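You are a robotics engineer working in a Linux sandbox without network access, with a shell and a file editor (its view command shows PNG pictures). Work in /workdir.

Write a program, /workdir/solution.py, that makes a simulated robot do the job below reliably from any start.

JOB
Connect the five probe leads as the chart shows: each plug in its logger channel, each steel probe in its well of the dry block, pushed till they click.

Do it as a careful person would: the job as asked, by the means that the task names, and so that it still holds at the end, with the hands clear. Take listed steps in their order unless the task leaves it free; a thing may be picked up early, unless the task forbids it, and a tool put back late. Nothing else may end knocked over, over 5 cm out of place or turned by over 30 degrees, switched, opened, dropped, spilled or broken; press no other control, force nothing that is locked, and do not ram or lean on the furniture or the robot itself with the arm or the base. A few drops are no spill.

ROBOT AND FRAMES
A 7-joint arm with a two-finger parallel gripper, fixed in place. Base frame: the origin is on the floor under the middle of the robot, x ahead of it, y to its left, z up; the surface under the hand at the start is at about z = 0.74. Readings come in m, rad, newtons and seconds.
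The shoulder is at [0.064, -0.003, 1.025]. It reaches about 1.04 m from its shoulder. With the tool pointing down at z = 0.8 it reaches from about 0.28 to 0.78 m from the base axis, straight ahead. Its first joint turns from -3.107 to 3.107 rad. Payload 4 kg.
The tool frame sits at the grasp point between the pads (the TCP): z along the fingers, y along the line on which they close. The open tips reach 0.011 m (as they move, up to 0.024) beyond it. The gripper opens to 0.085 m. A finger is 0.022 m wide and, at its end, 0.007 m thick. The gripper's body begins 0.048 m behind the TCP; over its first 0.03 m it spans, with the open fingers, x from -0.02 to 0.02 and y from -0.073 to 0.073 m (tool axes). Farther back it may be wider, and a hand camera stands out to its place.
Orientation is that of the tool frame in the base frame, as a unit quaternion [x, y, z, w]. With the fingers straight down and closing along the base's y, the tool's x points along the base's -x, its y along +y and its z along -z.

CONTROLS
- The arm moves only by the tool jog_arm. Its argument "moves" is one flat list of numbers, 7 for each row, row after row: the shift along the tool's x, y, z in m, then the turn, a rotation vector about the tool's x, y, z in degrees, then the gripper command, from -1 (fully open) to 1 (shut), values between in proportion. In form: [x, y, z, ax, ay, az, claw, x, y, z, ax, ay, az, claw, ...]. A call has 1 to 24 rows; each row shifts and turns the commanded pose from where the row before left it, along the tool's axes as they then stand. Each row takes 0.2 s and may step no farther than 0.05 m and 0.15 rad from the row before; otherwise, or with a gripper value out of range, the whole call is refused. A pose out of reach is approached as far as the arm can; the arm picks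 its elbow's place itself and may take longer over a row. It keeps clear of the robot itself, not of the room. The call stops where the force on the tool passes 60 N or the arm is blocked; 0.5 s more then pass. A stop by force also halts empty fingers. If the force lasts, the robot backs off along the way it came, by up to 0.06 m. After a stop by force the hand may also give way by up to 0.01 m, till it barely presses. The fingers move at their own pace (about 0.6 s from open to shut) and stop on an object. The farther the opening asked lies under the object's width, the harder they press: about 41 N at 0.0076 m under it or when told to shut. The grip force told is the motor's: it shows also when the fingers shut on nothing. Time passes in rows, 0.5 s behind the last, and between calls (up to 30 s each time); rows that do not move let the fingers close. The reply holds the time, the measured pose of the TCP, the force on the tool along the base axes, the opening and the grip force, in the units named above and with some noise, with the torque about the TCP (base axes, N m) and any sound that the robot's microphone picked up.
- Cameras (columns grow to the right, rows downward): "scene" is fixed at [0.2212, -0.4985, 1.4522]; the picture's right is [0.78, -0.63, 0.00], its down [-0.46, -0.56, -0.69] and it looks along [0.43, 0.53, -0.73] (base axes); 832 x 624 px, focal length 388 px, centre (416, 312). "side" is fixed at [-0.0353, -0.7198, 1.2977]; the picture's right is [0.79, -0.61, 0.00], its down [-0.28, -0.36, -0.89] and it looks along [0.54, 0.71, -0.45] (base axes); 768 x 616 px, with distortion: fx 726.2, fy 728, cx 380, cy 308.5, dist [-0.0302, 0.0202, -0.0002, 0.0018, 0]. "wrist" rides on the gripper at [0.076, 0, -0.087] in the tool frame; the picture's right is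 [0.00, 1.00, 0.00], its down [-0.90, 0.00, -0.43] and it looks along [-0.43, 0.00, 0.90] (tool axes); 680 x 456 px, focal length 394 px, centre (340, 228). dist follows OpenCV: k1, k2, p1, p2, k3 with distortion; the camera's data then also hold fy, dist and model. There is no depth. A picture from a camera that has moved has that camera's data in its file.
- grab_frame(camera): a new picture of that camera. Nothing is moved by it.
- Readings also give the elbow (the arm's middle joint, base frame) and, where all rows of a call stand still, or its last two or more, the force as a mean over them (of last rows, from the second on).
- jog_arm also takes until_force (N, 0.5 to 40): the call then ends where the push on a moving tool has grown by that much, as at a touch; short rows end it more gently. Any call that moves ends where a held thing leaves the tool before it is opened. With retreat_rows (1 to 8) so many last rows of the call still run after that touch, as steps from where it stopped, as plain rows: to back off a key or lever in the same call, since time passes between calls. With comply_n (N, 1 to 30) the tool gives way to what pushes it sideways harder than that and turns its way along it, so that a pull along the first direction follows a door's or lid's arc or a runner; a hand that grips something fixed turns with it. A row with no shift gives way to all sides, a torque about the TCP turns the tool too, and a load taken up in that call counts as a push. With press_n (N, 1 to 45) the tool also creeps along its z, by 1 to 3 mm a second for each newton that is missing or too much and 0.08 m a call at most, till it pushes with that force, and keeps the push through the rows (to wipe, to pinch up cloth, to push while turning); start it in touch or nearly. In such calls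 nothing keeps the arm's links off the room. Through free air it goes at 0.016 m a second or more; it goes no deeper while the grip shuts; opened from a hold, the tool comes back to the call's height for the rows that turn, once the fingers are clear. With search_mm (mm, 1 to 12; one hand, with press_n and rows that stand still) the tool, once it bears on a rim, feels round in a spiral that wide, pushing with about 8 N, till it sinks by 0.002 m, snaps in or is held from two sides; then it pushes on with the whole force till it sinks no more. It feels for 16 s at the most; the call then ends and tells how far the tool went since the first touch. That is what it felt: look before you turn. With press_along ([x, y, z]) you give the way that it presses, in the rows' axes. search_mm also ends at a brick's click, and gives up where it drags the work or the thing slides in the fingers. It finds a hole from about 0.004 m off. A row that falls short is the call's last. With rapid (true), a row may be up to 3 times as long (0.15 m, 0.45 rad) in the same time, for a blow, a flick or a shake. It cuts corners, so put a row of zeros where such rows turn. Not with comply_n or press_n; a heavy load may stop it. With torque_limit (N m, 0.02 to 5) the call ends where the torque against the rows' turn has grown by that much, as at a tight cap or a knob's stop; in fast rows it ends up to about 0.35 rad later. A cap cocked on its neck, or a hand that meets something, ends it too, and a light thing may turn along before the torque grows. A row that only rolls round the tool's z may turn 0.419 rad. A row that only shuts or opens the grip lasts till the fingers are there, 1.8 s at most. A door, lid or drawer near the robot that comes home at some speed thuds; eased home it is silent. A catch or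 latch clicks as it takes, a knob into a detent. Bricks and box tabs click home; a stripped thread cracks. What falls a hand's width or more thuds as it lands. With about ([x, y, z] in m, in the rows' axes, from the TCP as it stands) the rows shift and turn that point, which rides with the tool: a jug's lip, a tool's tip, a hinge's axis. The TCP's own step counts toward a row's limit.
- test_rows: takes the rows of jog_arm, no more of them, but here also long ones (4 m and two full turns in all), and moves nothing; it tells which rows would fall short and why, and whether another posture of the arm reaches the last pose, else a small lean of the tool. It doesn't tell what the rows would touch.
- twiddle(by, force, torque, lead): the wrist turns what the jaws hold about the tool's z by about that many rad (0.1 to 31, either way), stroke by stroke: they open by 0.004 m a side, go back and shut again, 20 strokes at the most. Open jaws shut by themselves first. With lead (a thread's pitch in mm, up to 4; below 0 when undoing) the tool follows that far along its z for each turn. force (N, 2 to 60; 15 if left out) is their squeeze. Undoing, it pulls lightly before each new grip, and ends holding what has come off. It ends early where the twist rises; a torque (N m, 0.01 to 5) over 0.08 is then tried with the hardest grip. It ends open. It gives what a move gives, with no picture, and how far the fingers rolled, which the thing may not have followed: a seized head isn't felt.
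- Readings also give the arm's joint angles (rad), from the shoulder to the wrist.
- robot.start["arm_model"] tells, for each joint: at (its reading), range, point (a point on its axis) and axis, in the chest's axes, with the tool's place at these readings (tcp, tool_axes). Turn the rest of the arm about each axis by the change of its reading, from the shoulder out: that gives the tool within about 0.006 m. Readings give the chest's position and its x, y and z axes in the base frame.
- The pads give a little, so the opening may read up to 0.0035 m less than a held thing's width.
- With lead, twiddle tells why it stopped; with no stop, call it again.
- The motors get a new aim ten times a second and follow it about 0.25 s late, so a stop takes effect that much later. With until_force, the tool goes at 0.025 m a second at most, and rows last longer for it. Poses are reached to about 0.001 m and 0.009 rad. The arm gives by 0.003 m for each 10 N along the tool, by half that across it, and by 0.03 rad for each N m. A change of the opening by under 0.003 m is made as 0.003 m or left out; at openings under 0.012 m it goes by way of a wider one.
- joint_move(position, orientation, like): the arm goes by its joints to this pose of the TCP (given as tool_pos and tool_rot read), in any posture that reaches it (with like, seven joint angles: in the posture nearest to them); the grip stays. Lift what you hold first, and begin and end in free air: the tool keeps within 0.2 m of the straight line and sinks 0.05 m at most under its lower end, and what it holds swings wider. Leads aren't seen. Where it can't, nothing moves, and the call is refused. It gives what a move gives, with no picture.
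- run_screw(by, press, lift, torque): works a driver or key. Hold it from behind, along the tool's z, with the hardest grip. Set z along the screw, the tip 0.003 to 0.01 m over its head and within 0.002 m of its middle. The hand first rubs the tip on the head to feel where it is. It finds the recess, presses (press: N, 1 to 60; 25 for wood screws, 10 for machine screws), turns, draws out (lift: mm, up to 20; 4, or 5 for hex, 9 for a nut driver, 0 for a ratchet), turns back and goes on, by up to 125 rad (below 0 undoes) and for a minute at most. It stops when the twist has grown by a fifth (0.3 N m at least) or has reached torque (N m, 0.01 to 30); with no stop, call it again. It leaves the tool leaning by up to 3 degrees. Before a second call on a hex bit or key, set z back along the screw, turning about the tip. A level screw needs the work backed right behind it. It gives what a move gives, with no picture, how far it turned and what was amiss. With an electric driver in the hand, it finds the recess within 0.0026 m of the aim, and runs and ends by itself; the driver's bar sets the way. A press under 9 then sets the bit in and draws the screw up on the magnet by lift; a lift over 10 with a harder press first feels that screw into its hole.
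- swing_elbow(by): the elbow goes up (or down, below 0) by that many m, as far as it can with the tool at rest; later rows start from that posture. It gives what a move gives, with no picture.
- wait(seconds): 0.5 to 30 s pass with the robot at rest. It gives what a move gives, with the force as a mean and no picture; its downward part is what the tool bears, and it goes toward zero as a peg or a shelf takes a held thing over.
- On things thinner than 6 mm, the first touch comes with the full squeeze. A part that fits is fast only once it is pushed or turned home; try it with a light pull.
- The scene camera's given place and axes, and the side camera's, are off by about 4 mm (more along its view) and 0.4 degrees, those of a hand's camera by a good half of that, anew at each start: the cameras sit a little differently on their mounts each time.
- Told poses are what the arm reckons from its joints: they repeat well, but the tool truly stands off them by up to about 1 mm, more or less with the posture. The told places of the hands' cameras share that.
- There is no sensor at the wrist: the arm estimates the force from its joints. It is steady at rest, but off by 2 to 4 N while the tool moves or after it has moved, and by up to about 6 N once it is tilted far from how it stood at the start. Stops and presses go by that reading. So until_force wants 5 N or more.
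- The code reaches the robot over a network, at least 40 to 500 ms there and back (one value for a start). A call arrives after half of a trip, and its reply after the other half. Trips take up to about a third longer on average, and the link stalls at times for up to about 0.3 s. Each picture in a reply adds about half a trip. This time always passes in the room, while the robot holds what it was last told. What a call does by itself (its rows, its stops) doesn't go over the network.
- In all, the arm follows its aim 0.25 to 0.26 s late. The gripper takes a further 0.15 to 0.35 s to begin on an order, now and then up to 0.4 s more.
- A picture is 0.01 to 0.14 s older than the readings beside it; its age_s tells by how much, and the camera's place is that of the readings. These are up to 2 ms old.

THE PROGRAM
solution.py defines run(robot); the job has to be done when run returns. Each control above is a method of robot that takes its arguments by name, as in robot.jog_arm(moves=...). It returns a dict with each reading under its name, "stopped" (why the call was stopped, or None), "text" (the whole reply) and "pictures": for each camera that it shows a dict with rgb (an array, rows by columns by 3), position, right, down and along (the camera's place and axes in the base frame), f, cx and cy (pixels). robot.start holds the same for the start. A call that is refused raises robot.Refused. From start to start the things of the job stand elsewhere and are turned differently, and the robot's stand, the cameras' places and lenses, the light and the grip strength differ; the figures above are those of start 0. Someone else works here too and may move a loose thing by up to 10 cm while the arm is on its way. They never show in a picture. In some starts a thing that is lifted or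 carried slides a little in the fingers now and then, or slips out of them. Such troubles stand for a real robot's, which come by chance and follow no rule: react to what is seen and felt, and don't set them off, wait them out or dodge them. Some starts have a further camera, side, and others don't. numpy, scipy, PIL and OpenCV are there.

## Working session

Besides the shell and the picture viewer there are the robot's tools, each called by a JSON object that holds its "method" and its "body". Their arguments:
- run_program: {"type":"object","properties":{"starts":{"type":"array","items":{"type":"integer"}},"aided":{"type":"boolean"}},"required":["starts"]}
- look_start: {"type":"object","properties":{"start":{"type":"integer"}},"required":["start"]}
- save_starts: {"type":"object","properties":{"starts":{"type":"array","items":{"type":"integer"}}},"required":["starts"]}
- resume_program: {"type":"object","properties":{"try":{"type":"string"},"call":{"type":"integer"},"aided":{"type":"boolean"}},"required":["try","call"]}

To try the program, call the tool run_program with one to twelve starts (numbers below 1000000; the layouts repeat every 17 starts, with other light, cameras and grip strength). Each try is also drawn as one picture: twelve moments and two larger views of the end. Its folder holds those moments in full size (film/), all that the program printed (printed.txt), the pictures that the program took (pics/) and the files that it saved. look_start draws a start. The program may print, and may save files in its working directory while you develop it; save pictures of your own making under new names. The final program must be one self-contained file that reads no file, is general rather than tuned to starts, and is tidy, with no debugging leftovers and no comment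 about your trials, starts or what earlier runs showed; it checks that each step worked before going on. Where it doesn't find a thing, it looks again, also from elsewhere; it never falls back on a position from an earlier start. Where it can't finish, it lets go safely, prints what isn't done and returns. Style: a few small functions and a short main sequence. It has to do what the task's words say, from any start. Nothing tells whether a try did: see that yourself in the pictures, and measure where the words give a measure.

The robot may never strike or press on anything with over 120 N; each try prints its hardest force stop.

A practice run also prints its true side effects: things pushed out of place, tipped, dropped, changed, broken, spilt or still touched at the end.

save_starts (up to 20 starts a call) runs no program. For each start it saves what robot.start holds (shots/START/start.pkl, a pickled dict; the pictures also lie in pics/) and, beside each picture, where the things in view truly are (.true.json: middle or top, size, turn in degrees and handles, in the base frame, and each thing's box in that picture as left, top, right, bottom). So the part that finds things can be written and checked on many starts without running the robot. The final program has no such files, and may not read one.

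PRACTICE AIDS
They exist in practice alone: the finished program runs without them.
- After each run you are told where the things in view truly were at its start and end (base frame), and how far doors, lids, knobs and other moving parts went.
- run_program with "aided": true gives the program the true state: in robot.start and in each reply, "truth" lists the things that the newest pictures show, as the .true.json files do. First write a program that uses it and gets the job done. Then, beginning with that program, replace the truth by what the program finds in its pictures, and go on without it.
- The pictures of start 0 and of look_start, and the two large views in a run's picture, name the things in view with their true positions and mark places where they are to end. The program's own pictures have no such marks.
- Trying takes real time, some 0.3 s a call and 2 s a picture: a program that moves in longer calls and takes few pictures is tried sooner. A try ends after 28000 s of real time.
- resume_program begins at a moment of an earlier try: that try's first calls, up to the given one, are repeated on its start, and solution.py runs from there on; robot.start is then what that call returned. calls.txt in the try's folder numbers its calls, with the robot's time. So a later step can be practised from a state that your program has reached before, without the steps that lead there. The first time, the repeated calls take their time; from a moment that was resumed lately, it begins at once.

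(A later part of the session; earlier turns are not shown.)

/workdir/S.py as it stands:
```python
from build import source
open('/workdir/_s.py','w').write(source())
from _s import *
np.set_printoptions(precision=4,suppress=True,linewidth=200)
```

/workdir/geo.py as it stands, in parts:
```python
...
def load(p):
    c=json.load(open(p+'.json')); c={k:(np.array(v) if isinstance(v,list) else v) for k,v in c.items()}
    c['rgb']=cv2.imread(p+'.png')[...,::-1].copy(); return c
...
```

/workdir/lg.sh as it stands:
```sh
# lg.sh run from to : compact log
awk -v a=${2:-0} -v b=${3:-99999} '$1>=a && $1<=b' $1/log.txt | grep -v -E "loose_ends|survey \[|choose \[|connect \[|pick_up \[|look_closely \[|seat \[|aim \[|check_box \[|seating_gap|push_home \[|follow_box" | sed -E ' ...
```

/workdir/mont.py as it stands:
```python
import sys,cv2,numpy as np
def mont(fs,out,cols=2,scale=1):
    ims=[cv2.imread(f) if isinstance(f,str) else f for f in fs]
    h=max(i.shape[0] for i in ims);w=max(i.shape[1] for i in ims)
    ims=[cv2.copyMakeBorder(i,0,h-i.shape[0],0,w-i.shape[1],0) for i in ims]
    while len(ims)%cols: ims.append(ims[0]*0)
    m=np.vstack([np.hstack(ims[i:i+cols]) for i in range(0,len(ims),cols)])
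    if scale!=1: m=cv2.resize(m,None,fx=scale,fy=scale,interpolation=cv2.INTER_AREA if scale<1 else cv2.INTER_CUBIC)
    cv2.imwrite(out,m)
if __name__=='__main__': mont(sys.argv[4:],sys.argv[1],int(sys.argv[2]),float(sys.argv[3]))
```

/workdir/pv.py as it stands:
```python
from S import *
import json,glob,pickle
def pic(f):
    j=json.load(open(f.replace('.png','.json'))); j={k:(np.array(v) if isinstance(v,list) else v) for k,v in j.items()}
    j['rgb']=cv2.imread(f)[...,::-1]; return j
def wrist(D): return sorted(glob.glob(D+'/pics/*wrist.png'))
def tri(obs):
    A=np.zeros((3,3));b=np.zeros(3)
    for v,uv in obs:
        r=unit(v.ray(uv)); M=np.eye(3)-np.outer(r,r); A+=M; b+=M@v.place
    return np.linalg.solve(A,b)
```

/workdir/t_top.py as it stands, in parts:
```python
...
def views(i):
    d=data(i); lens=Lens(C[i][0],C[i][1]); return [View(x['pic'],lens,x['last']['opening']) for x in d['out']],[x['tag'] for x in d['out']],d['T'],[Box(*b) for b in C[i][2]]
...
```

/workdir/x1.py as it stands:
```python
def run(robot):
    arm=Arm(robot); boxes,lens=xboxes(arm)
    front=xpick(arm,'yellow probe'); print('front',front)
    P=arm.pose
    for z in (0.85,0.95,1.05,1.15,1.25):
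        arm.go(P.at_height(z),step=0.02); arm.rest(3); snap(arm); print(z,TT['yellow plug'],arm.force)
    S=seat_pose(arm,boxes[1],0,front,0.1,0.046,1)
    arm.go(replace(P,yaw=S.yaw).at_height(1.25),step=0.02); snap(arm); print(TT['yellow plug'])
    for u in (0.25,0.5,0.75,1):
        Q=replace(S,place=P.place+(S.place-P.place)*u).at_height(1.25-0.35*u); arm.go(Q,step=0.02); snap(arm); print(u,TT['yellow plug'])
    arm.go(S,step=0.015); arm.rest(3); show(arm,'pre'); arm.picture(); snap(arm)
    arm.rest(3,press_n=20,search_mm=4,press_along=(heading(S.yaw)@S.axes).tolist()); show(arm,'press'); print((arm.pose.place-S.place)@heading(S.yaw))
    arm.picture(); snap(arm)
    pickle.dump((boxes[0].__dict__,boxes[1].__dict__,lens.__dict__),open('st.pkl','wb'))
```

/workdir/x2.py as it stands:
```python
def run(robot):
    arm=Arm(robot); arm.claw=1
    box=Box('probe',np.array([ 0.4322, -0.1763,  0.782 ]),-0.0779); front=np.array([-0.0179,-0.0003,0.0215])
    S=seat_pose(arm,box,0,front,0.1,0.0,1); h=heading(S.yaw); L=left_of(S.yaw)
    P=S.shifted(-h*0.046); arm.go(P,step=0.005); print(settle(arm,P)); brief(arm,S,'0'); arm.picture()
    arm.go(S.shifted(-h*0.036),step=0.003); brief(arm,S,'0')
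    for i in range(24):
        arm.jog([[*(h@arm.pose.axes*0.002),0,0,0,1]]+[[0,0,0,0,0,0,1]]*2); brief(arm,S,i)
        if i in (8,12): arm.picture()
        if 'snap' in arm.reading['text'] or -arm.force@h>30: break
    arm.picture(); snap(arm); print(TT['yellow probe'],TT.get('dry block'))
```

```bash
cd /workdir && sh lg.sh runs/016_start4 472 490 | cut -c1-120; sh lg.sh runs/016_start4 535 555 | cut -c1-110; sh lg.sh runs/016_start4 602 620 | cut -c1-110; sh lg.sh runs/016_start4 657 668 | cut -c1-110; ls runs/016_start4/pics | sed -n 1,12p; cat > pm.py <<'E'
import sys,glob,cv2
from mont import mont
# pm.py run cols scale n1 n2 ... : montage of the n-th grabbed pictures
D=sys.argv[1]; fs=sorted(f for f in glob.glob(D+'/pics/*.png') if not f.split('/')[-1].startswith('000_'))
ims=[]
for n in sys.argv[4:]:
    im=cv2.imread(fs[int(n)-1]); 
    if im.shape[0]!=456: im=cv2.resize(im,None,fx=456/im.shape[0],fy=456/im.shape[0],interpolation=cv2.INTER_AREA)
    cv2.putText(im,n,(5,25),0,0.8,(0,255,255),2); ims.append(im)
mont(ims,'v/a.png',int(sys.argv[2]),float(sys.argv[3]))
E
ls runs/016_start4/pics/*.png | wc -l
```

```text
 472 920.4 view 110 P([ 0.3555 -0.1723 0.8007] y-6.36 t0.14 r-0.00) q3,7 0.55 -1.696
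 472 920.4 TRUE front-est (tool mm) [ 0. 0.1 -1.4] dyaw 179.6
 473 921.9 . [-45.6 0.3 0.3] F [-0.5 -0.2 0.4] M [-0.05 -0.07 -0.06] op 0.0144 {} []
 474 923.9 . [-37.4 -0.4 0.2] F [-5.6 -0. 2.1] M [ 0.07 -0.14 -0.04] op 0.0144 {'until_force': 6} []
 475 941.1 . [-34.7 -1.3 -0.4] F [-8.7 -1.2 1.2] M [-0.26 0.08 -0.18] op 0.0144 {'press_n': 8, 'search_mm': 4} ['the too
 476 942.6 . [-34.6 -0.9 -1.1] F [-11.7 -2. 0.6] M [-0.11 0.08 -0.19] op 0.0144 {} []
 477 944.0 . [-34.3 -0.7 -2. ] F [-16.1 -1.7 0.2] M [-0.08 0.09 -0.12] op 0.0144 {} []
 478 945.4 . [-33.6 -0.3 -3.3] F [-20.7 -2.7 -0.8] M [-0.08 0.15 -0.21] op 0.0148 {} []
 479 946.8 . [-32.8 -0. -4.6] F [-23.1 -2.8 -2.5] M [-0.07 0.23 -0.26] op 0.0148 {} []
 480 948.2 . [-32.2 0.1 -5.6] F [-26.6 -3.2 -4.3] M [-0.09 0.35 -0.3 ] op 0.0148 {} []
 481 949.6 . [-21.5 3.2 -3.6] F [-13.5 2. -3.5] M [-0. 0.18 -0.01] op 0.0144 {} []
 482 951.1 . [-21.4 3.2 -3.8] F [-18.7 1.9 -2.4] M [ 0. 0.1 -0.02] op 0.0144 {} []
 483 952.5 . [-20.5 3.3 -5.1] F [-22.6 1.8 -4.3] M [-0.01 0.11 0.08] op 0.0144 {} []
 484 953.9 . [-18.8 2.9 -5.2] F [-23.8 2. -5.6] M [-0.02 0.14 0.18] op 0.0144 {} []
 485 955.3 . [-14.2 3. -5.4] F [-20.9 1.1 -6.1] M [-0.11 -0.01 0.07] op 0.0144 {} []
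 486 956.7 . [-8.2 2.7 -4. ] F [-16. 1.1 -5.1] M [ 0.01 -0.1 0.07] op 0.0144 {} []
 487 958.1 . [-0.6 1.6 -2.5] F [-10.4 0.3 -3.7] M [ 0.09 -0.05 0.01] op 0.0144 {} []
 488 959.6 . [ 2.7 1.7 -2.3] F [-9.3 -0.3 -3.4] M [ 0.16 -0.03 -0.03] op 0.0144 {} []
 489 961.0 . [ 6.9 1.6 -1.6] F [-8.4 0.2 -3. ] M [ 0.11 -0.16 0.08] op 0.0144 {} []
 490 962.4 . [ 9.7 1.1 -1.4] F [-7.9 0.4 -2.4] M [ 0.09 -0.2 0.18] op 0.0144 {} []
 490 962.4 !! push_home no click was heard
 535 1058.4 view 123 P([ 0.3683 -0.1616 0.8028] y-6.43 t0.14 r-0.01) q3,7 0.305 -2.115
 535 1058.4 TRUE front-est (tool mm) [ 1.5 0.6 -11.4] dyaw -168.4
 536 1059.9 . [-45.8 0.6 -0.2] F [ 0.2 -0.7 -0.4] M [0.11 0.19 0.06] op 0.0144 {} []
 537 1060.9 . [-45.8 -0.1 -0.2] F [ 0.4 -0.6 -0.4] M [0.03 0.08 0.08] op 0.0144 {} []
 538 1062.9 . [-35. 0. 0.] F [ 0.2 -0.6 0.7] M [0.15 0.07 0.1 ] op 0.0144 {'until_force': 6} []
 539 1064.3 . [-32.3 -0.4 -0.1] F [-0.9 -0.3 0.2] M [0.11 0.14 0.03] op 0.0144 {} []
 540 1065.8 . [-32.3 -0.4 0. ] F [-6.1 -0.1 1.7] M [0.1 0.01 0.04] op 0.0144 {} []
 541 1067.2 . [-32.1 0.2 -0.4] F [-11.3 -1.5 2.2] M [ 0.08 -0.13 -0.05] op 0.0144 {} []
 542 1068.6 . [-31.5 0.5 -1. ] F [-14.2 -2.5 0.1] M [ 0.06 0.07 -0.07] op 0.0144 {} []
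 543 1070.1 . [-30.7 0.6 -2.7] F [-17.5 -2.6 -1.4] M [ 0.08 0.12 -0.11] op 0.0144 {} []
 544 1071.5 . [-29.7 0.4 -3.9] F [-20.6 -1.7 -3.6] M [0.02 0.16 0.04] op 0.0144 {} []
 545 1072.9 . [-27. 0.3 -4.2] F [-22.1 -2. -5. ] M [ 0.08 0.03 -0.12] op 0.0144 {} []
 546 1074.3 . [-23.4 0.5 -4.2] F [-21.1 -2.5 -5.3] M [ 0.11 0.01 -0.17] op 0.0144 {} []
 547 1075.8 . [-18.4 1.6 -4.3] F [-16.8 -1.2 -4.3] M [ 0.1 -0.1 -0.04] op 0.0144 {} []
 548 1077.2 . [-10.5 0.6 -2.1] F [-9.1 -0.8 -3.5] M [ 0.08 -0.07 0.02] op 0.0144 {} []
 549 1078.6 . [-7. 0.4 -1.6] F [-8.6 -0.7 -3.1] M [-0. -0.04 -0.02] op 0.0144 {} []
 550 1080.0 . [-2.9 0.4 -1.3] F [-7.1 -0.8 -3.2] M [ 0.09 -0.05 -0.02] op 0.0144 {} []
 551 1081.5 . [ 0.4 0. -0.9] F [-6.4 -0.1 -2.9] M [-0.03 -0.07 -0.06] op 0.0144 {} []
 552 1082.9 . [ 4.2 0.4 -0.4] F [-5.4 -0.9 -2. ] M [ 0.01 0. -0.16] op 0.0144 {} []
 553 1084.4 . [ 6.6 0.4 -1.2] F [-6.3 -0.4 -1.9] M [ 0.06 -0.09 -0.11] op 0.0144 {} []
 554 1085.9 . [ 7.8 0.5 -1.3] F [-9.4 -0.4 -1.3] M [ 0.07 -0.02 -0.11] op 0.0144 {} []
 555 1087.3 . [ 8.1 0.5 -1.2] F [-14.3 -0.9 1. ] M [ 0.06 0.04 -0.16] op 0.0144 {} []
 555 1087.3 !! push_home no click was heard
 602 1194.6 view 136 P([ 0.3612 -0.2019 0.8019] y-6.43 t0.15 r0.00) q3,7 0.744 -1.618
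 602 1194.6 TRUE front-est (tool mm) [ 1.1 0.2 -1.2] dyaw -3.4
 603 1196.1 . [-45.9 0.2 -0.1] F [ 0.5 -1.8 0.1] M [0.24 0.09 0.04] op 0.0144 {} []
 604 1198.1 . [-36.2 0.7 -0. ] F [-2. -0.7 -0.8] M [ 0. 0.26 -0.15] op 0.0144 {'until_force': 6} []
 605 1199.5 . [-34.8 0.8 -1.3] F [-5.2 -1.5 -3.1] M [ 0.04 0.33 -0.22] op 0.0144 {} []
 606 1201.0 . [-28.2 0.8 -0.2] F [ 0.6 -1.2 -1.7] M [ 0.13 0.12 -0.12] op 0.0148 {} []
 607 1202.4 . [-26.3 0.5 -0.1] F [-0.9 -0.6 -2.3] M [0.02 0.1 0. ] op 0.0148 {} []
 608 1203.8 . [-23.1 0.7 -0.2] F [-0.3 -0.3 -2.4] M [0.13 0.2 0.07] op 0.0144 {} []
 609 1205.2 . [-21.7 0.5 -0.2] F [-3.9 -0.3 -1.2] M [0.14 0.1 0.07] op 0.0144 {} []
 610 1206.6 . [-20.3 0.6 -0.2] F [-7.2 -0.9 -0.5] M [0.14 0.01 0.07] op 0.0144 {} []
 611 1208.1 . [-17.5 0.9 -0.1] F [-6.5 -0.8 -0.7] M [ 0.08 0.06 -0.03] op 0.0144 {} []
 612 1209.5 . [-15. 0.8 -0.3] F [-7.6 -0.8 -1. ] M [ 0.14 0.05 -0.01] op 0.0144 {} []
 613 1211.0 . [-13.5 0.9 -0.4] F [-11.6 -0.1 -0.1] M [0.03 0.08 0.02] op 0.0144 {} []
 614 1212.4 . [-12.4 0.9 -0.5] F [-15.9 0.2 2. ] M [0.06 0.17 0.1 ] op 0.0144 {} []
 615 1213.9 . [-9.2 0.4 -0.5] F [-14.3 0. 2.1] M [0.19 0.22 0.06] op 0.0144 {} []
 616 1215.3 . [-5.5 0.9 -0.7] F [-13. -0.1 0.7] M [ 0.03 0.29 -0.01] op 0.0144 {} []
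 617 1216.7 . [-3.5 0.7 -0.5] F [-15.1 0.2 1.1] M [0.15 0.17 0.07] op 0.0144 {} []
 618 1218.2 . [-0.5 0.4 -0.6] F [-15. -0.7 1.1] M [ 0.09 0.23 -0.03] op 0.0144 {} []
 619 1219.7 . [ 2.8 0.4 -0.6] F [-14.6 -0.1 0.9] M [0.2 0.3 0.05] op 0.0144 {} ['heard: snap']
 657 1300.5 view 148 P([ 0.4224 -0.0354 0.8018] y-6.16 t0.14 r-0.00) q3,7 0.443 -2.162
 657 1300.5 TRUE front-est (tool mm) [31.7 0.7 -4.7] dyaw -179.8
 658 1302.0 . [-16. 0.4 -0.5] F [ 0.6 -0.8 1. ] M [-0.03 0.15 0.04] op 0.0148 {} []
 659 1304.0 . [-5.8 0.4 -0.4] F [-1.3 0.3 -1.8] M [ 0.16 0.18 -0.08] op 0.0148 {'until_force': 6} []
 660 1305.5 . [-3.6 0.3 -0.6] F [-3. 0.9 -1.5] M [ 0.15 0.24 -0.05] op 0.0148 {} []
 661 1306.9 . [-1.8 0.3 -0.5] F [-6.2 1.1 0.1] M [0.04 0.21 0. ] op 0.0148 {} []
 662 1308.3 . [-0.8 0.2 -0.5] F [-8.5 1.2 1.2] M [0.04 0.19 0.04] op 0.0148 {} []
 663 1309.7 . [ 0.7 0.7 -0.4] F [-12.6 1.6 1.9] M [ 0.11 -0.05 -0.14] op 0.0148 {} []
 664 1311.1 . [ 1.5 0.7 -0.6] F [-17.1 1.1 3. ] M [ 0. -0.23 -0.47] op 0.0148 {} []
 665 1312.6 . [ 1.8 0.9 -0.7] F [-21.2 2.3 4.2] M [-0.06 -0.44 -0.66] op 0.0148 {} ['heard: snap']
000_scene.json
000_scene.png
000_side.json
000_side.png
000_wrist.json
000_wrist.png
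005_wrist.json
005_wrist.png
007_wrist.json
007_wrist.png
010_wrist.json
010_wrist.png
237
```

```bash
cd /workdir && python3 pm.py runs/016_start4 3 0.85 30 31 38 108 110 123 122 147 148
```

```text
(no output)
```

View /workdir/v/a.png

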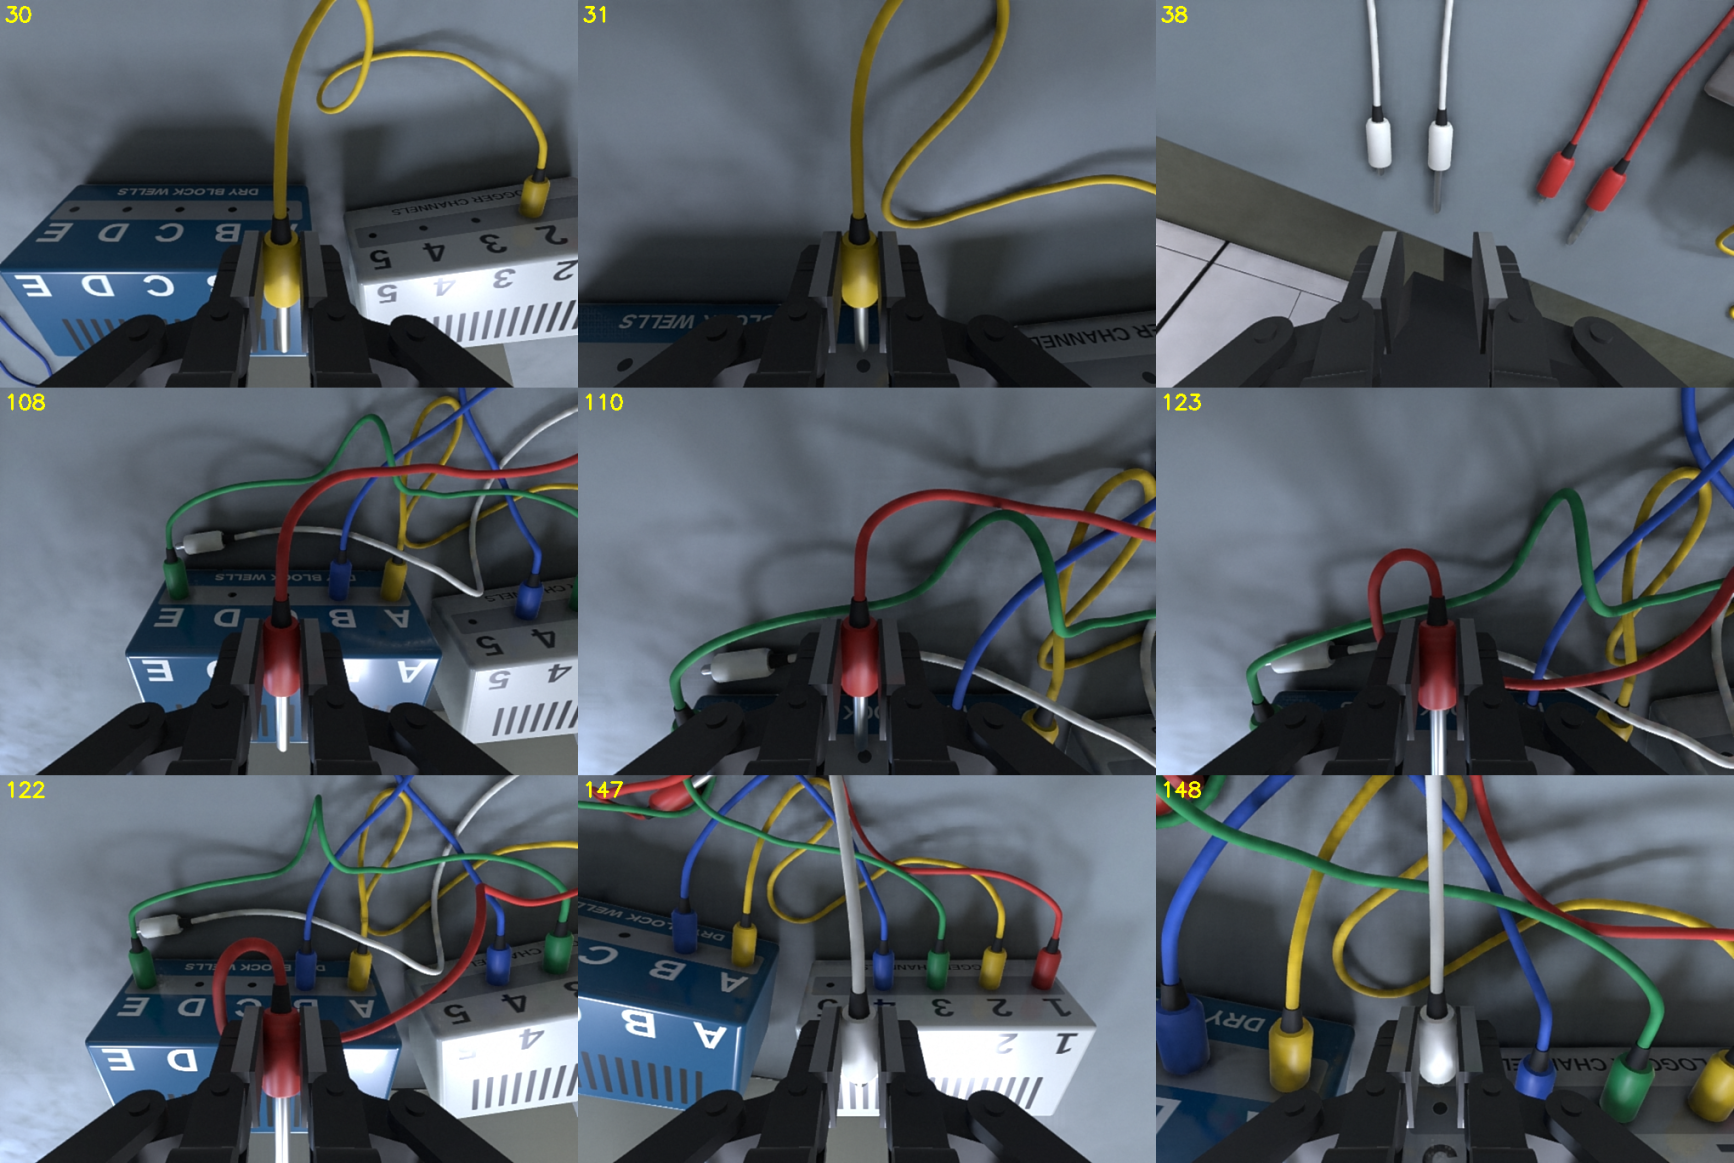

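```bash
cd /workdir && ls -ld --time-style=full-iso runs/009_start*/data.pkl runs/008_start*/data.pkl | awk '{print $7,$9}' | sort; python3 - <<'E'
from pv import *
from mont import mont
D='runs/016_start4'
V=pickle.load(open(D+'/views.pkl','rb'))
fs=sorted(f for f in glob.glob(D+'/pics/*.png') if '/000_' not in f)
print(V[18]['truth']['yellow plug'],V[30]['truth']['yellow probe'])
ims=[]
for v in V:
    s=v['stack']
    if v['opening']<0.02:
        im=cv2.imread(fs[v['n']-1])[215:456,305:375]; im=cv2.resize(im,None,fx=2,fy=2,interpolation=cv2.INTER_CUBIC); cv2.putText(im,str(v['n']),(2,18),0,0.6,(0,255,255),2); ims.append(im)
print(len(ims)); mont(ims[:39],'v/a.png',13)
E
```

```text
11:54:53.988869320 runs/008_start3/data.pkl
11:54:56.588869415 runs/008_start6/data.pkl
11:54:58.912869500 runs/008_start1/data.pkl
11:55:04.024869687 runs/008_start5/data.pkl
11:55:09.624869892 runs/008_start2/data.pkl
11:55:13.948870050 runs/008_start4/data.pkl
12:01:24.348883588 runs/009_start8/data.pkl
12:01:24.484883593 runs/009_start0/data.pkl
12:01:28.664883745 runs/009_start14/data.pkl
12:01:33.844883935 runs/009_start11/data.pkl
12:01:42.128884237 runs/009_start12/data.pkl
12:01:47.280884426 runs/009_start16/data.pkl
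12:01:48.232884461 runs/009_start7/data.pkl
12:01:56.096884748 runs/009_start13/data.pkl
12:02:06.024885111 runs/009_start15/data.pkl
12:02:07.000885146 runs/009_start9/data.pkl
12:02:09.364885233 runs/009_start10/data.pkl
{'name': 'yellow plug', 'centre': [0.415, 0.085, 0.782], 'size': [0.014, 0.014, 0.05], 'yaw': 97.0, 'tilt': 90, 'foot_top_z': [0.775, 0.79]} {'name': 'yellow probe', 'centre': [0.44, -0.097, 0.782], 'size': [0.014, 0.014, 0.08], 'yaw': 86.0, 'tilt': 91, 'foot_top_z': [0.774, 0.79]}
40
```

View /workdir/v/a.png

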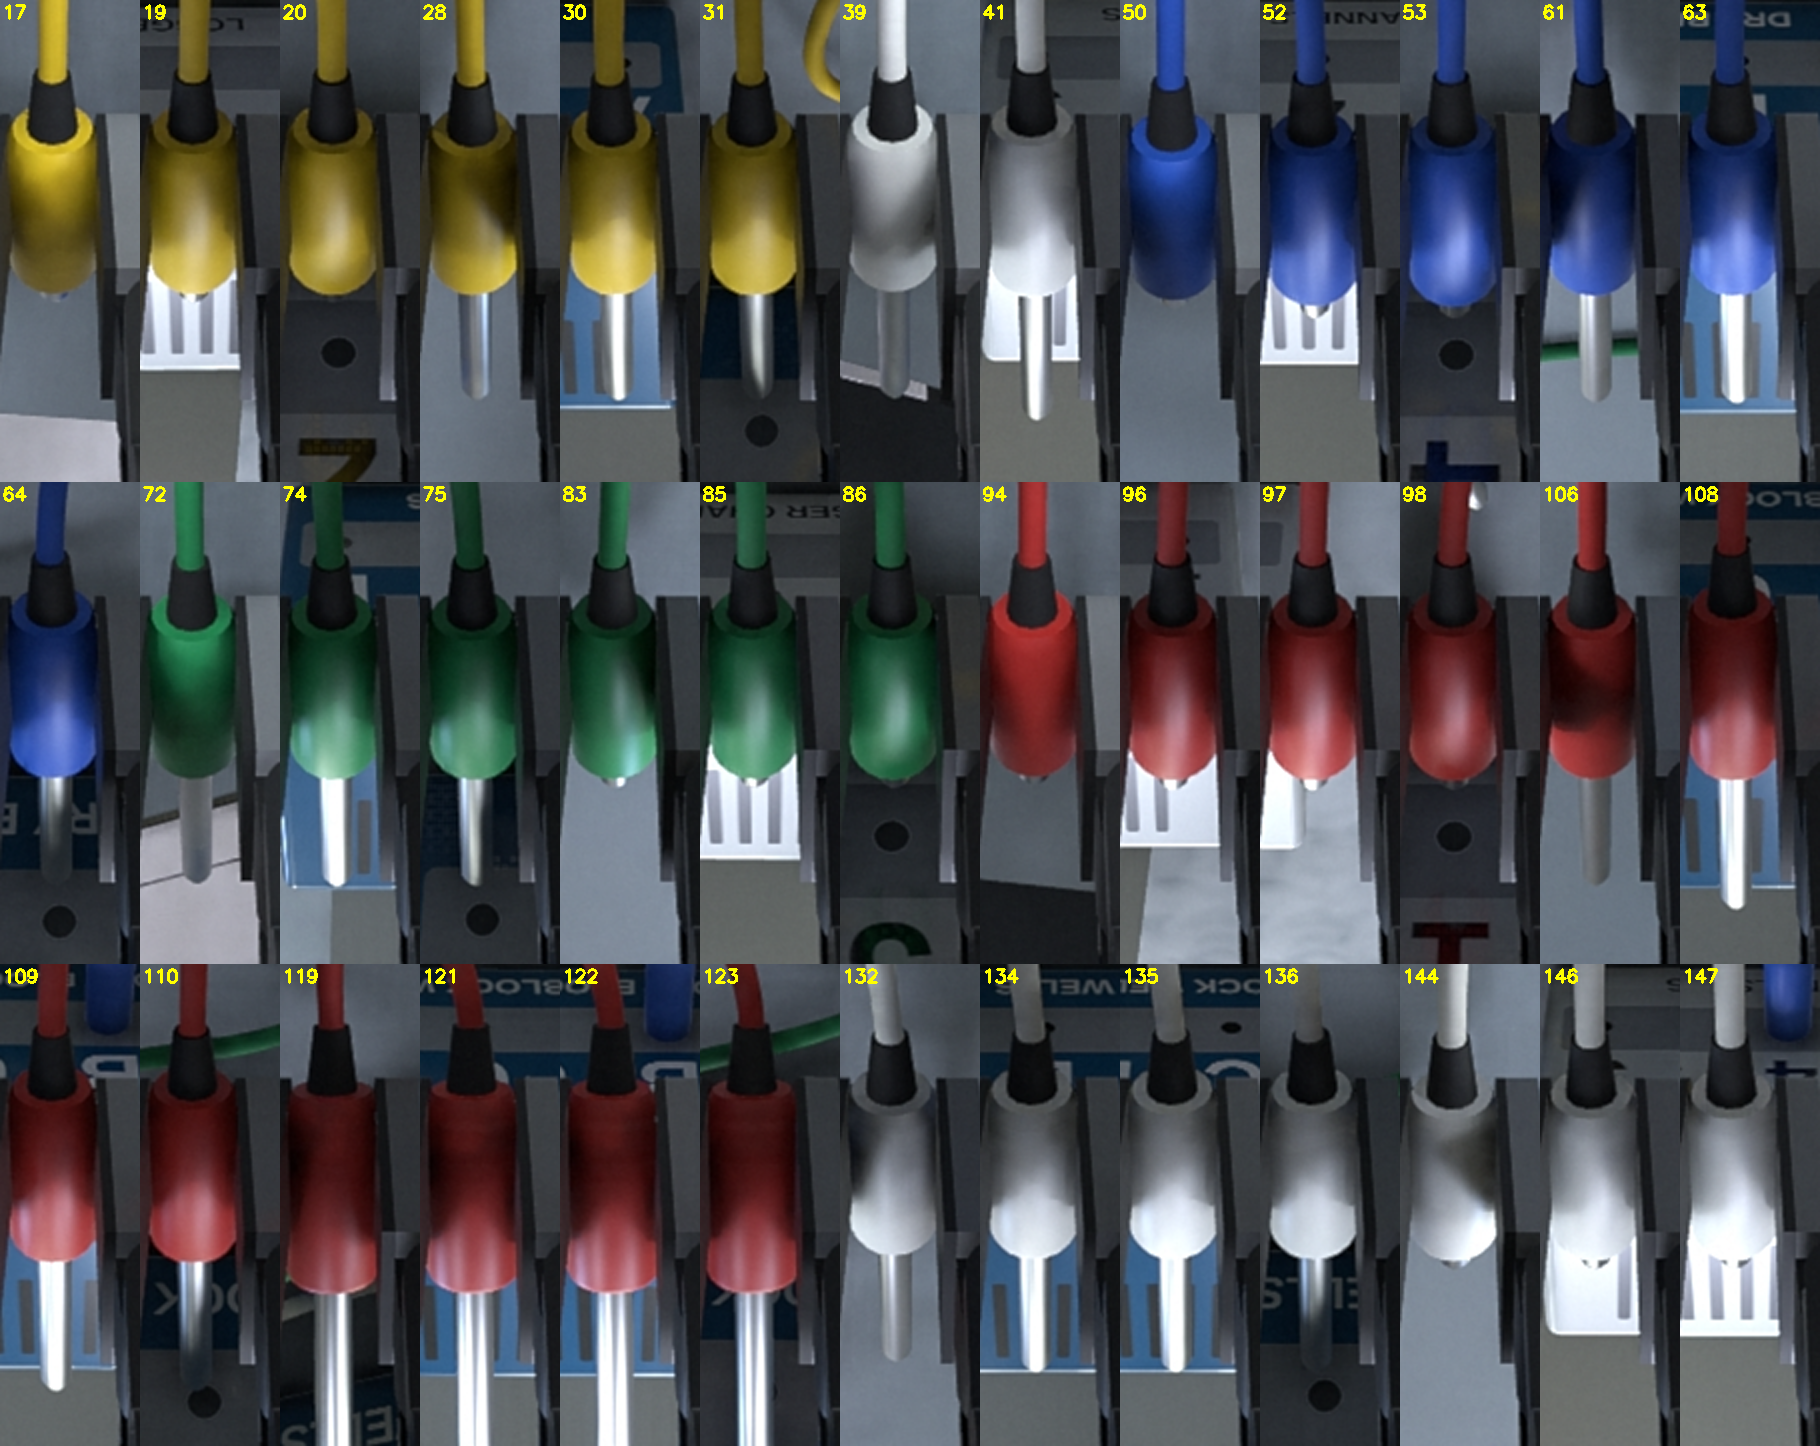

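```bash
cd /workdir && python3 pm.py runs/016_start4 3 0.8 37 36 40 49 48 47; python3 - <<'E'
import pickle
V=pickle.load(open('/workdir/runs/016_start4/views.pkl','rb'))
for v in V:
    if v['opening']<0.02: print(v['n'],[(k[:9],t['tilt'],t['centre'][2]) for k,t in v['truth'].items() if 'lead' not in k and t['centre'][2]>0.755 and (t['centre'][2]>0.79 or t['centre'][2]<0.775)],end='; ')
E
```

```text
17 [('yellow pl', 90, 0.767), ('dry block', 0, 0.791)]; 19 [('yellow pl', 90, 0.899), ('dry block', 0, 0.791)]; 20 [('dry block', 0, 0.791)]; 28 [('yellow pr', 90, 0.768), ('dry block', 0, 0.791)]; 30 [('yellow pr', 90, 0.897), ('dry block', 0, 0.791)]; 31 [('dry block', 0, 0.791)]; 39 [('white pro', 90, 0.767), ('dry block', 0, 0.791)]; 41 [('white pro', 94, 0.9), ('dry block', 0, 0.791)]; 50 [('blue plug', 90, 0.767), ('dry block', 0, 0.791)]; 52 [('blue plug', 94, 0.899), ('dry block', 0, 0.791)]; 53 [('dry block', 0, 0.791)]; 61 [('blue prob', 90, 0.767), ('dry block', 0, 0.791)]; 63 [('blue prob', 90, 0.895), ('dry block', 0, 0.791)]; 64 [('dry block', 0, 0.791)]; 72 [('green pro', 90, 0.767), ('dry block', 0, 0.791)]; 74 [('green pro', 90, 0.898), ('dry block', 0, 0.791)]; 75 [('dry block', 0, 0.791)]; 83 [('green plu', 90, 0.767), ('dry block', 0, 0.791)]; 85 [('green plu', 90, 0.896), ('dry block', 0, 0.791)]; 86 [('dry block', 0, 0.791)]; 94 [('red plug', 90, 0.767), ('dry block', 0, 0.791)]; 96 [('red plug', 92, 0.897), ('dry block', 0, 0.791)]; 97 [('red plug', 92, 0.897), ('dry block', 0, 0.791)]; 98 [('dry block', 0, 0.791)]; 106 [('red probe', 90, 0.767), ('dry block', 0, 0.791)]; 108 [('red probe', 96, 0.898), ('dry block', 0, 0.791)]; 109 [('red probe', 96, 0.898), ('dry block', 0, 0.791)]; 110 [('dry block', 0, 0.791)]; 119 [('dry block', 0, 0.791)]; 121 [('red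 probe', 113, 0.908), ('dry block', 0, 0.791)]; 122 [('red probe', 113, 0.907), ('dry block', 0, 0.791)]; 123 [('red probe', 114, 0.794), ('dry block', 0, 0.791)]; 132 [('white pro', 90, 0.767), ('dry block', 0, 0.791)]; 134 [('white pro', 92, 0.899), ('dry block', 0, 0.791)]; 135 [('white pro', 92, 0.898), ('dry block', 0, 0.791)]; 136 [('dry block', 0, 0.791)]; 144 [('white plu', 90, 0.768), ('dry block', 0, 0.791)]; 146 [('white plu', 90, 0.897), ('dry block', 0, 0.791)]; 147 [('white plu', 90, 0.897), ('dry block', 0, 0.791)]; 148 [('dry block', 0, 0.791)]; 
```

View /workdir/v/a.png

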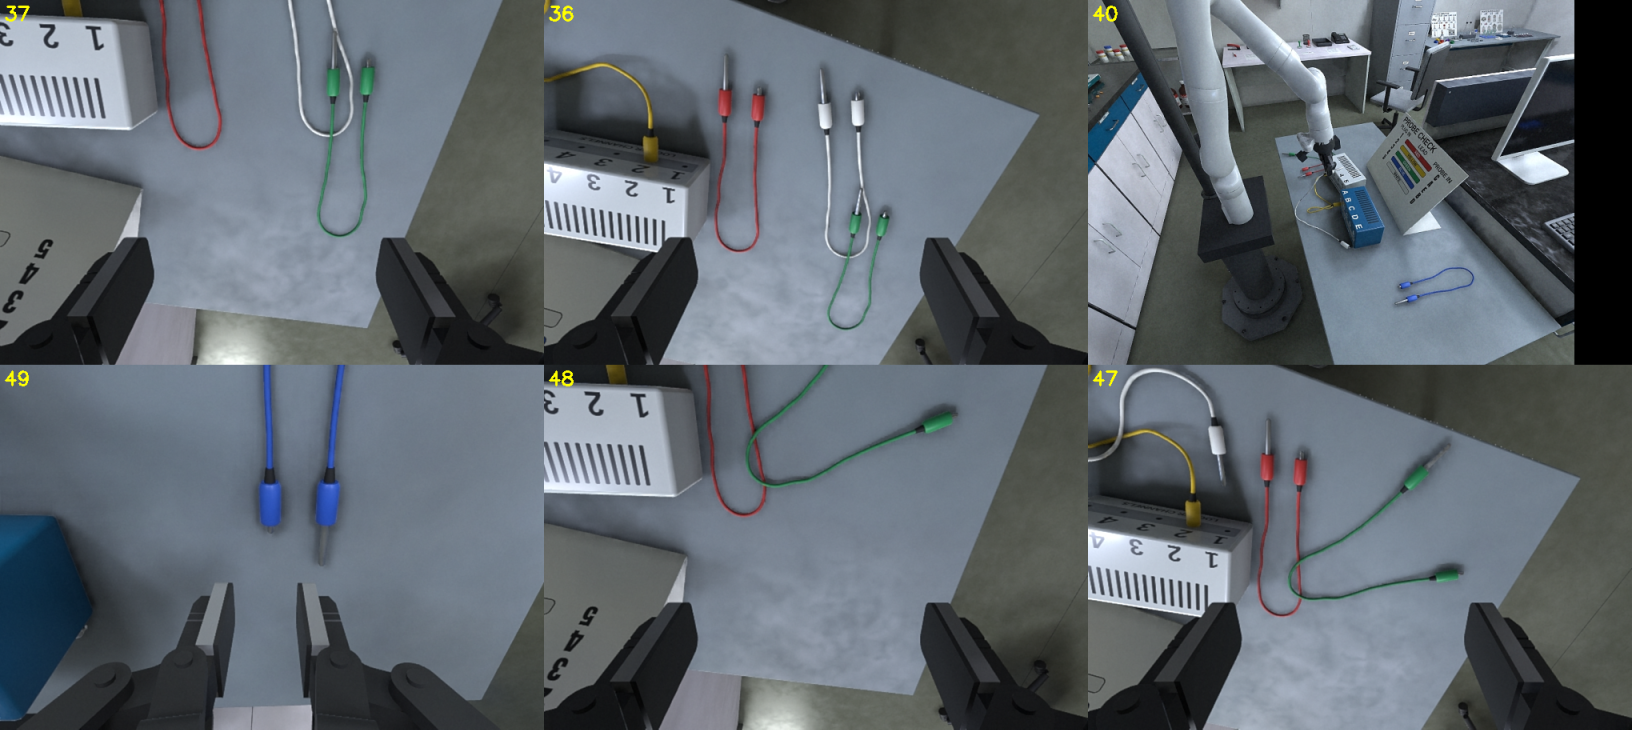

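```bash
cd /workdir && python3 - <<'E'
import pickle,numpy as np,glob,cv2
from mont import mont
np.set_printoptions(precision=2,suppress=True)
ims=[]
for i in range(17):
    d=pickle.load(open(f'shots/{i}/start.pkl','rb'))
    print(i,{k:np.array(p['position']) for k,p in d['pictures'].items() if k!='wrist'},d['chest position'][2])
    if 'side' in d['pictures'] and len(ims)<2: ims.append(d['pictures']['side']['rgb'][...,::-1].copy())
for i in (4,11): ims.append(pickle.load(open(f'shots/{i}/start.pkl','rb'))['pictures']['scene']['rgb'][...,::-1].copy())
mont(ims,'v/a.png',4,0.5)
E
```

```text
0 {'scene': array([ 0.22, -0.5 ,  1.45]), 'side': array([-0.04, -0.72,  1.3 ])} 1.0248
1 {'scene': array([ 0.4 , -0.5 ,  1.45]), 'side': array([ 0.51, -0.55,  1.26])} 1.0247
2 {'scene': array([ 0.05, -0.65,  1.29]), 'side': array([-0.28, -1.42,  1.64])} 1.0247
3 {'scene': array([ 0.22, -0.65,  1.29]), 'side': array([ 0.72, -0.85,  1.42])} 1.0248
4 {'scene': array([ 0.22, -0.65,  1.45]), 'side': array([ 0.06, -0.87,  1.19])} 1.0246
5 {'scene': array([0.22, 0.5 , 1.45]), 'side': array([ 0.22, -0.83,  1.25])} 1.0249
6 {'scene': array([ 0.22, -0.5 ,  1.29]), 'side': array([ 0.83, -0.54,  1.32])} 1.0249
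7 {'scene': array([0.4 , 0.5 , 1.45]), 'side': array([-0.54,  0.56,  1.15])} 1.0249
8 {'scene': array([ 0.4 , -0.65,  1.45]), 'side': array([ 0.75, -0.58,  1.3 ])} 1.0247
9 {'scene': array([0.22, 0.5 , 1.45]), 'side': array([-0.46,  0.59,  1.26])} 1.0248
10 {'scene': array([ 0.22, -0.5 ,  1.45]), 'side': array([-0.04, -0.82,  1.13])} 1.0248
11 {'scene': array([0.05, 0.5 , 1.29]), 'side': array([-0.82, -1.5 ,  1.38])} 1.0248
12 {'scene': array([0.05, 0.5 , 1.29]), 'side': array([-0.42,  0.59,  1.28])} 1.0247
13 {'scene': array([ 0.05, -0.5 ,  1.45]), 'side': array([-0.12,  0.64,  1.16])} 1.0248
14 {'scene': array([0.05, 0.5 , 1.45]), 'side': array([-0.05, -0.62,  1.21])} 1.0249
15 {'scene': array([ 0.05, -0.5 ,  1.29]), 'side': array([ 0.05, -1.17,  1.41])} 1.0247
16 {'scene': array([0.4 , 0.5 , 1.45]), 'side': array([-0.82,  0.42,  1.44])} 1.0249
```

View /workdir/v/a.png

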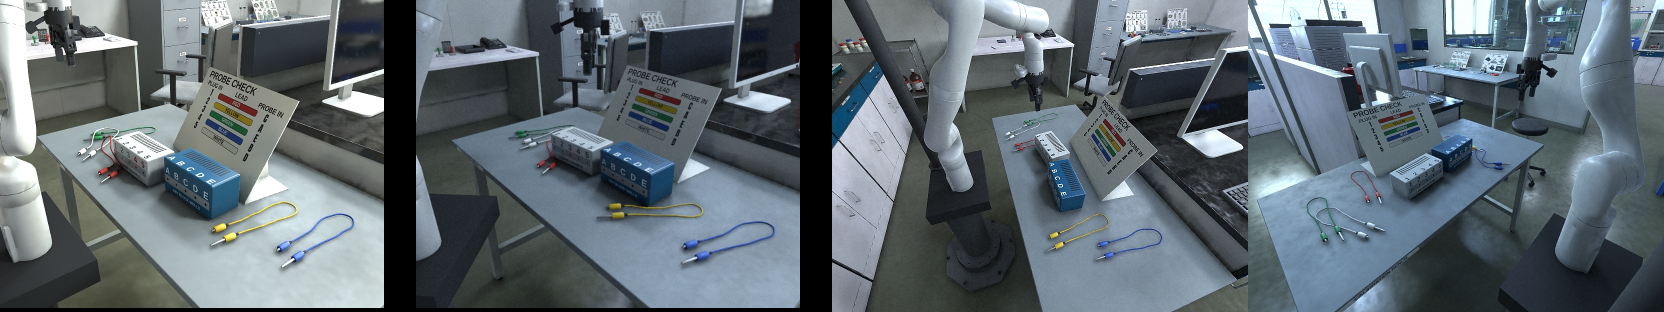

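```bash
cd /workdir && cat runs/015_start28/printed.txt | tail -12 | cut -c1-150; python3 - <<'E'
import pickle,numpy as np,glob,cv2,json
from mont import mont
np.set_printoptions(precision=2,suppress=True)
for f in sorted(glob.glob('runs/015_start28/pics/*wrist.json'))[-8:]: print(np.array(json.load(open(f))['position']),end='')
print(json.load(open('runs/015_start28/pics/000_scene.json'))['position'])
ims=[]
for i in range(17):
    P=pickle.load(open(f'shots/{i}/start.pkl','rb'))['pictures']; s=P['side']; d=np.array(P['scene']['position'])-s['position']
    q=np.array([s['right'],s['down'],s['along']])@d; uv=q[:2]/q[2]*s['f']+[s['cx'],s['cy']]
    if q[2]>0 and 0<uv[0]<s['rgb'].shape[1] and -50<uv[1]<s['rgb'].shape[0]:
        im=s['rgb'][...,::-1].copy(); cv2.circle(im,tuple(int(x) for x in uv),30,(0,255,255),1); ims.append(im); print(i,uv)
if ims: mont(ims[:3],'v/a.png',3,0.6)
E
```

```text
None [-0.098, 0.232, -0.199, 1.382, 0.291, 1.087, 2.623]
None [0.079, 0.309, -0.213, 1.445, 0.333, 0.962, 2.564]
None [-0.195, 0.367, -0.11, 1.353, 0.274, 0.969, 2.632]
None [0.072, 0.208, -0.049, 1.859, 0.654, 0.527, 2.189]
None [-0.599, 0.037, 0.279, 1.651, -0.016, 1.449, 2.775]
None [-0.379, 0.044, 0.077, 1.644, 0.0, 1.461, 2.745]
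None [0.045, 0.056, -0.312, 1.63, 0.016, 1.461, 2.726]
None [0.265, 0.061, -0.511, 1.628, 0.033, 1.457, 2.707]
None [0.574, 0.649, -0.449, 0.752, 0.271, 1.782, 2.601]
None [0.194, 0.639, -0.379, 0.754, 0.218, 1.777, 2.639]
None [-0.529, 0.609, -0.173, 0.777, 0.099, 1.758, 2.686]
None [-0.892, 0.613, -0.089, 0.766, 0.049, 1.759, 2.723]
[ 0.25 -0.18  1.19][ 0.31 -0.09  1.19][0.3  0.12 1.19][0.23 0.2  1.19][0.39 0.35 1.21][0.5  0.19 1.21][ 0.5  -0.18  1.21][ 0.4  -0.34  1.21][0.2202, -0.4993, 1.4532]
2 [273.17 252.31]
11 [ 80.1  158.66]
15 [24.24 79.92]
```

View /workdir/v/a.png

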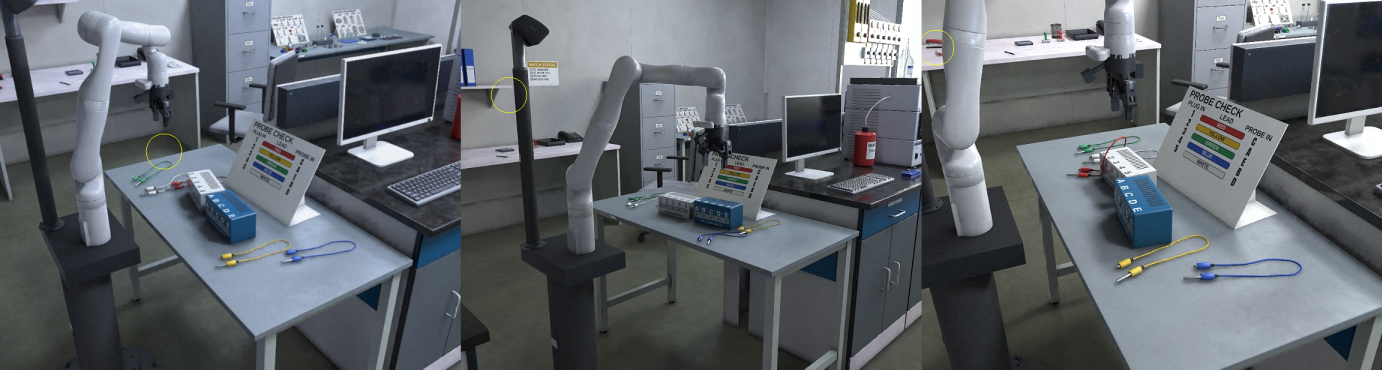

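```bash
cd /workdir && grep -E "^ (68[4-7]|72[3-7]) .*view" runs/016_start4/log.txt | cut -c1-90; grep -E "^ 475" runs/016_start4/log.txt | cut -c100-400; python3 pm.py runs/016_start4 3 0.85 152 155 162
```

```text
 684 1349.0  view 154 P([ 0.5357 -0.4003  1.0508] y-1.12 t0.00 r0.00) q3,7 0.34 2.817
 687 1355.7    view 155 P([ 0.3563 -0.1351  0.8756] y-1.26 t0.14 r0.00) q3,7 0.138 2.107
 723 1412.1  view 170 P([ 0.68   -0.4449  1.0511] y-1.01 t0.35 r0.16) q3,7 0.058 2.74
 727 1423.4    view 171 P([ 0.3587 -0.1467  0.8786] y-4.14 t0.14 r-0.08) q3,7 0.754 0.087
 8, 'search_mm': 4} ['the tool went since the first touch: [0.0024, -0.0013, -0.0003]']
```

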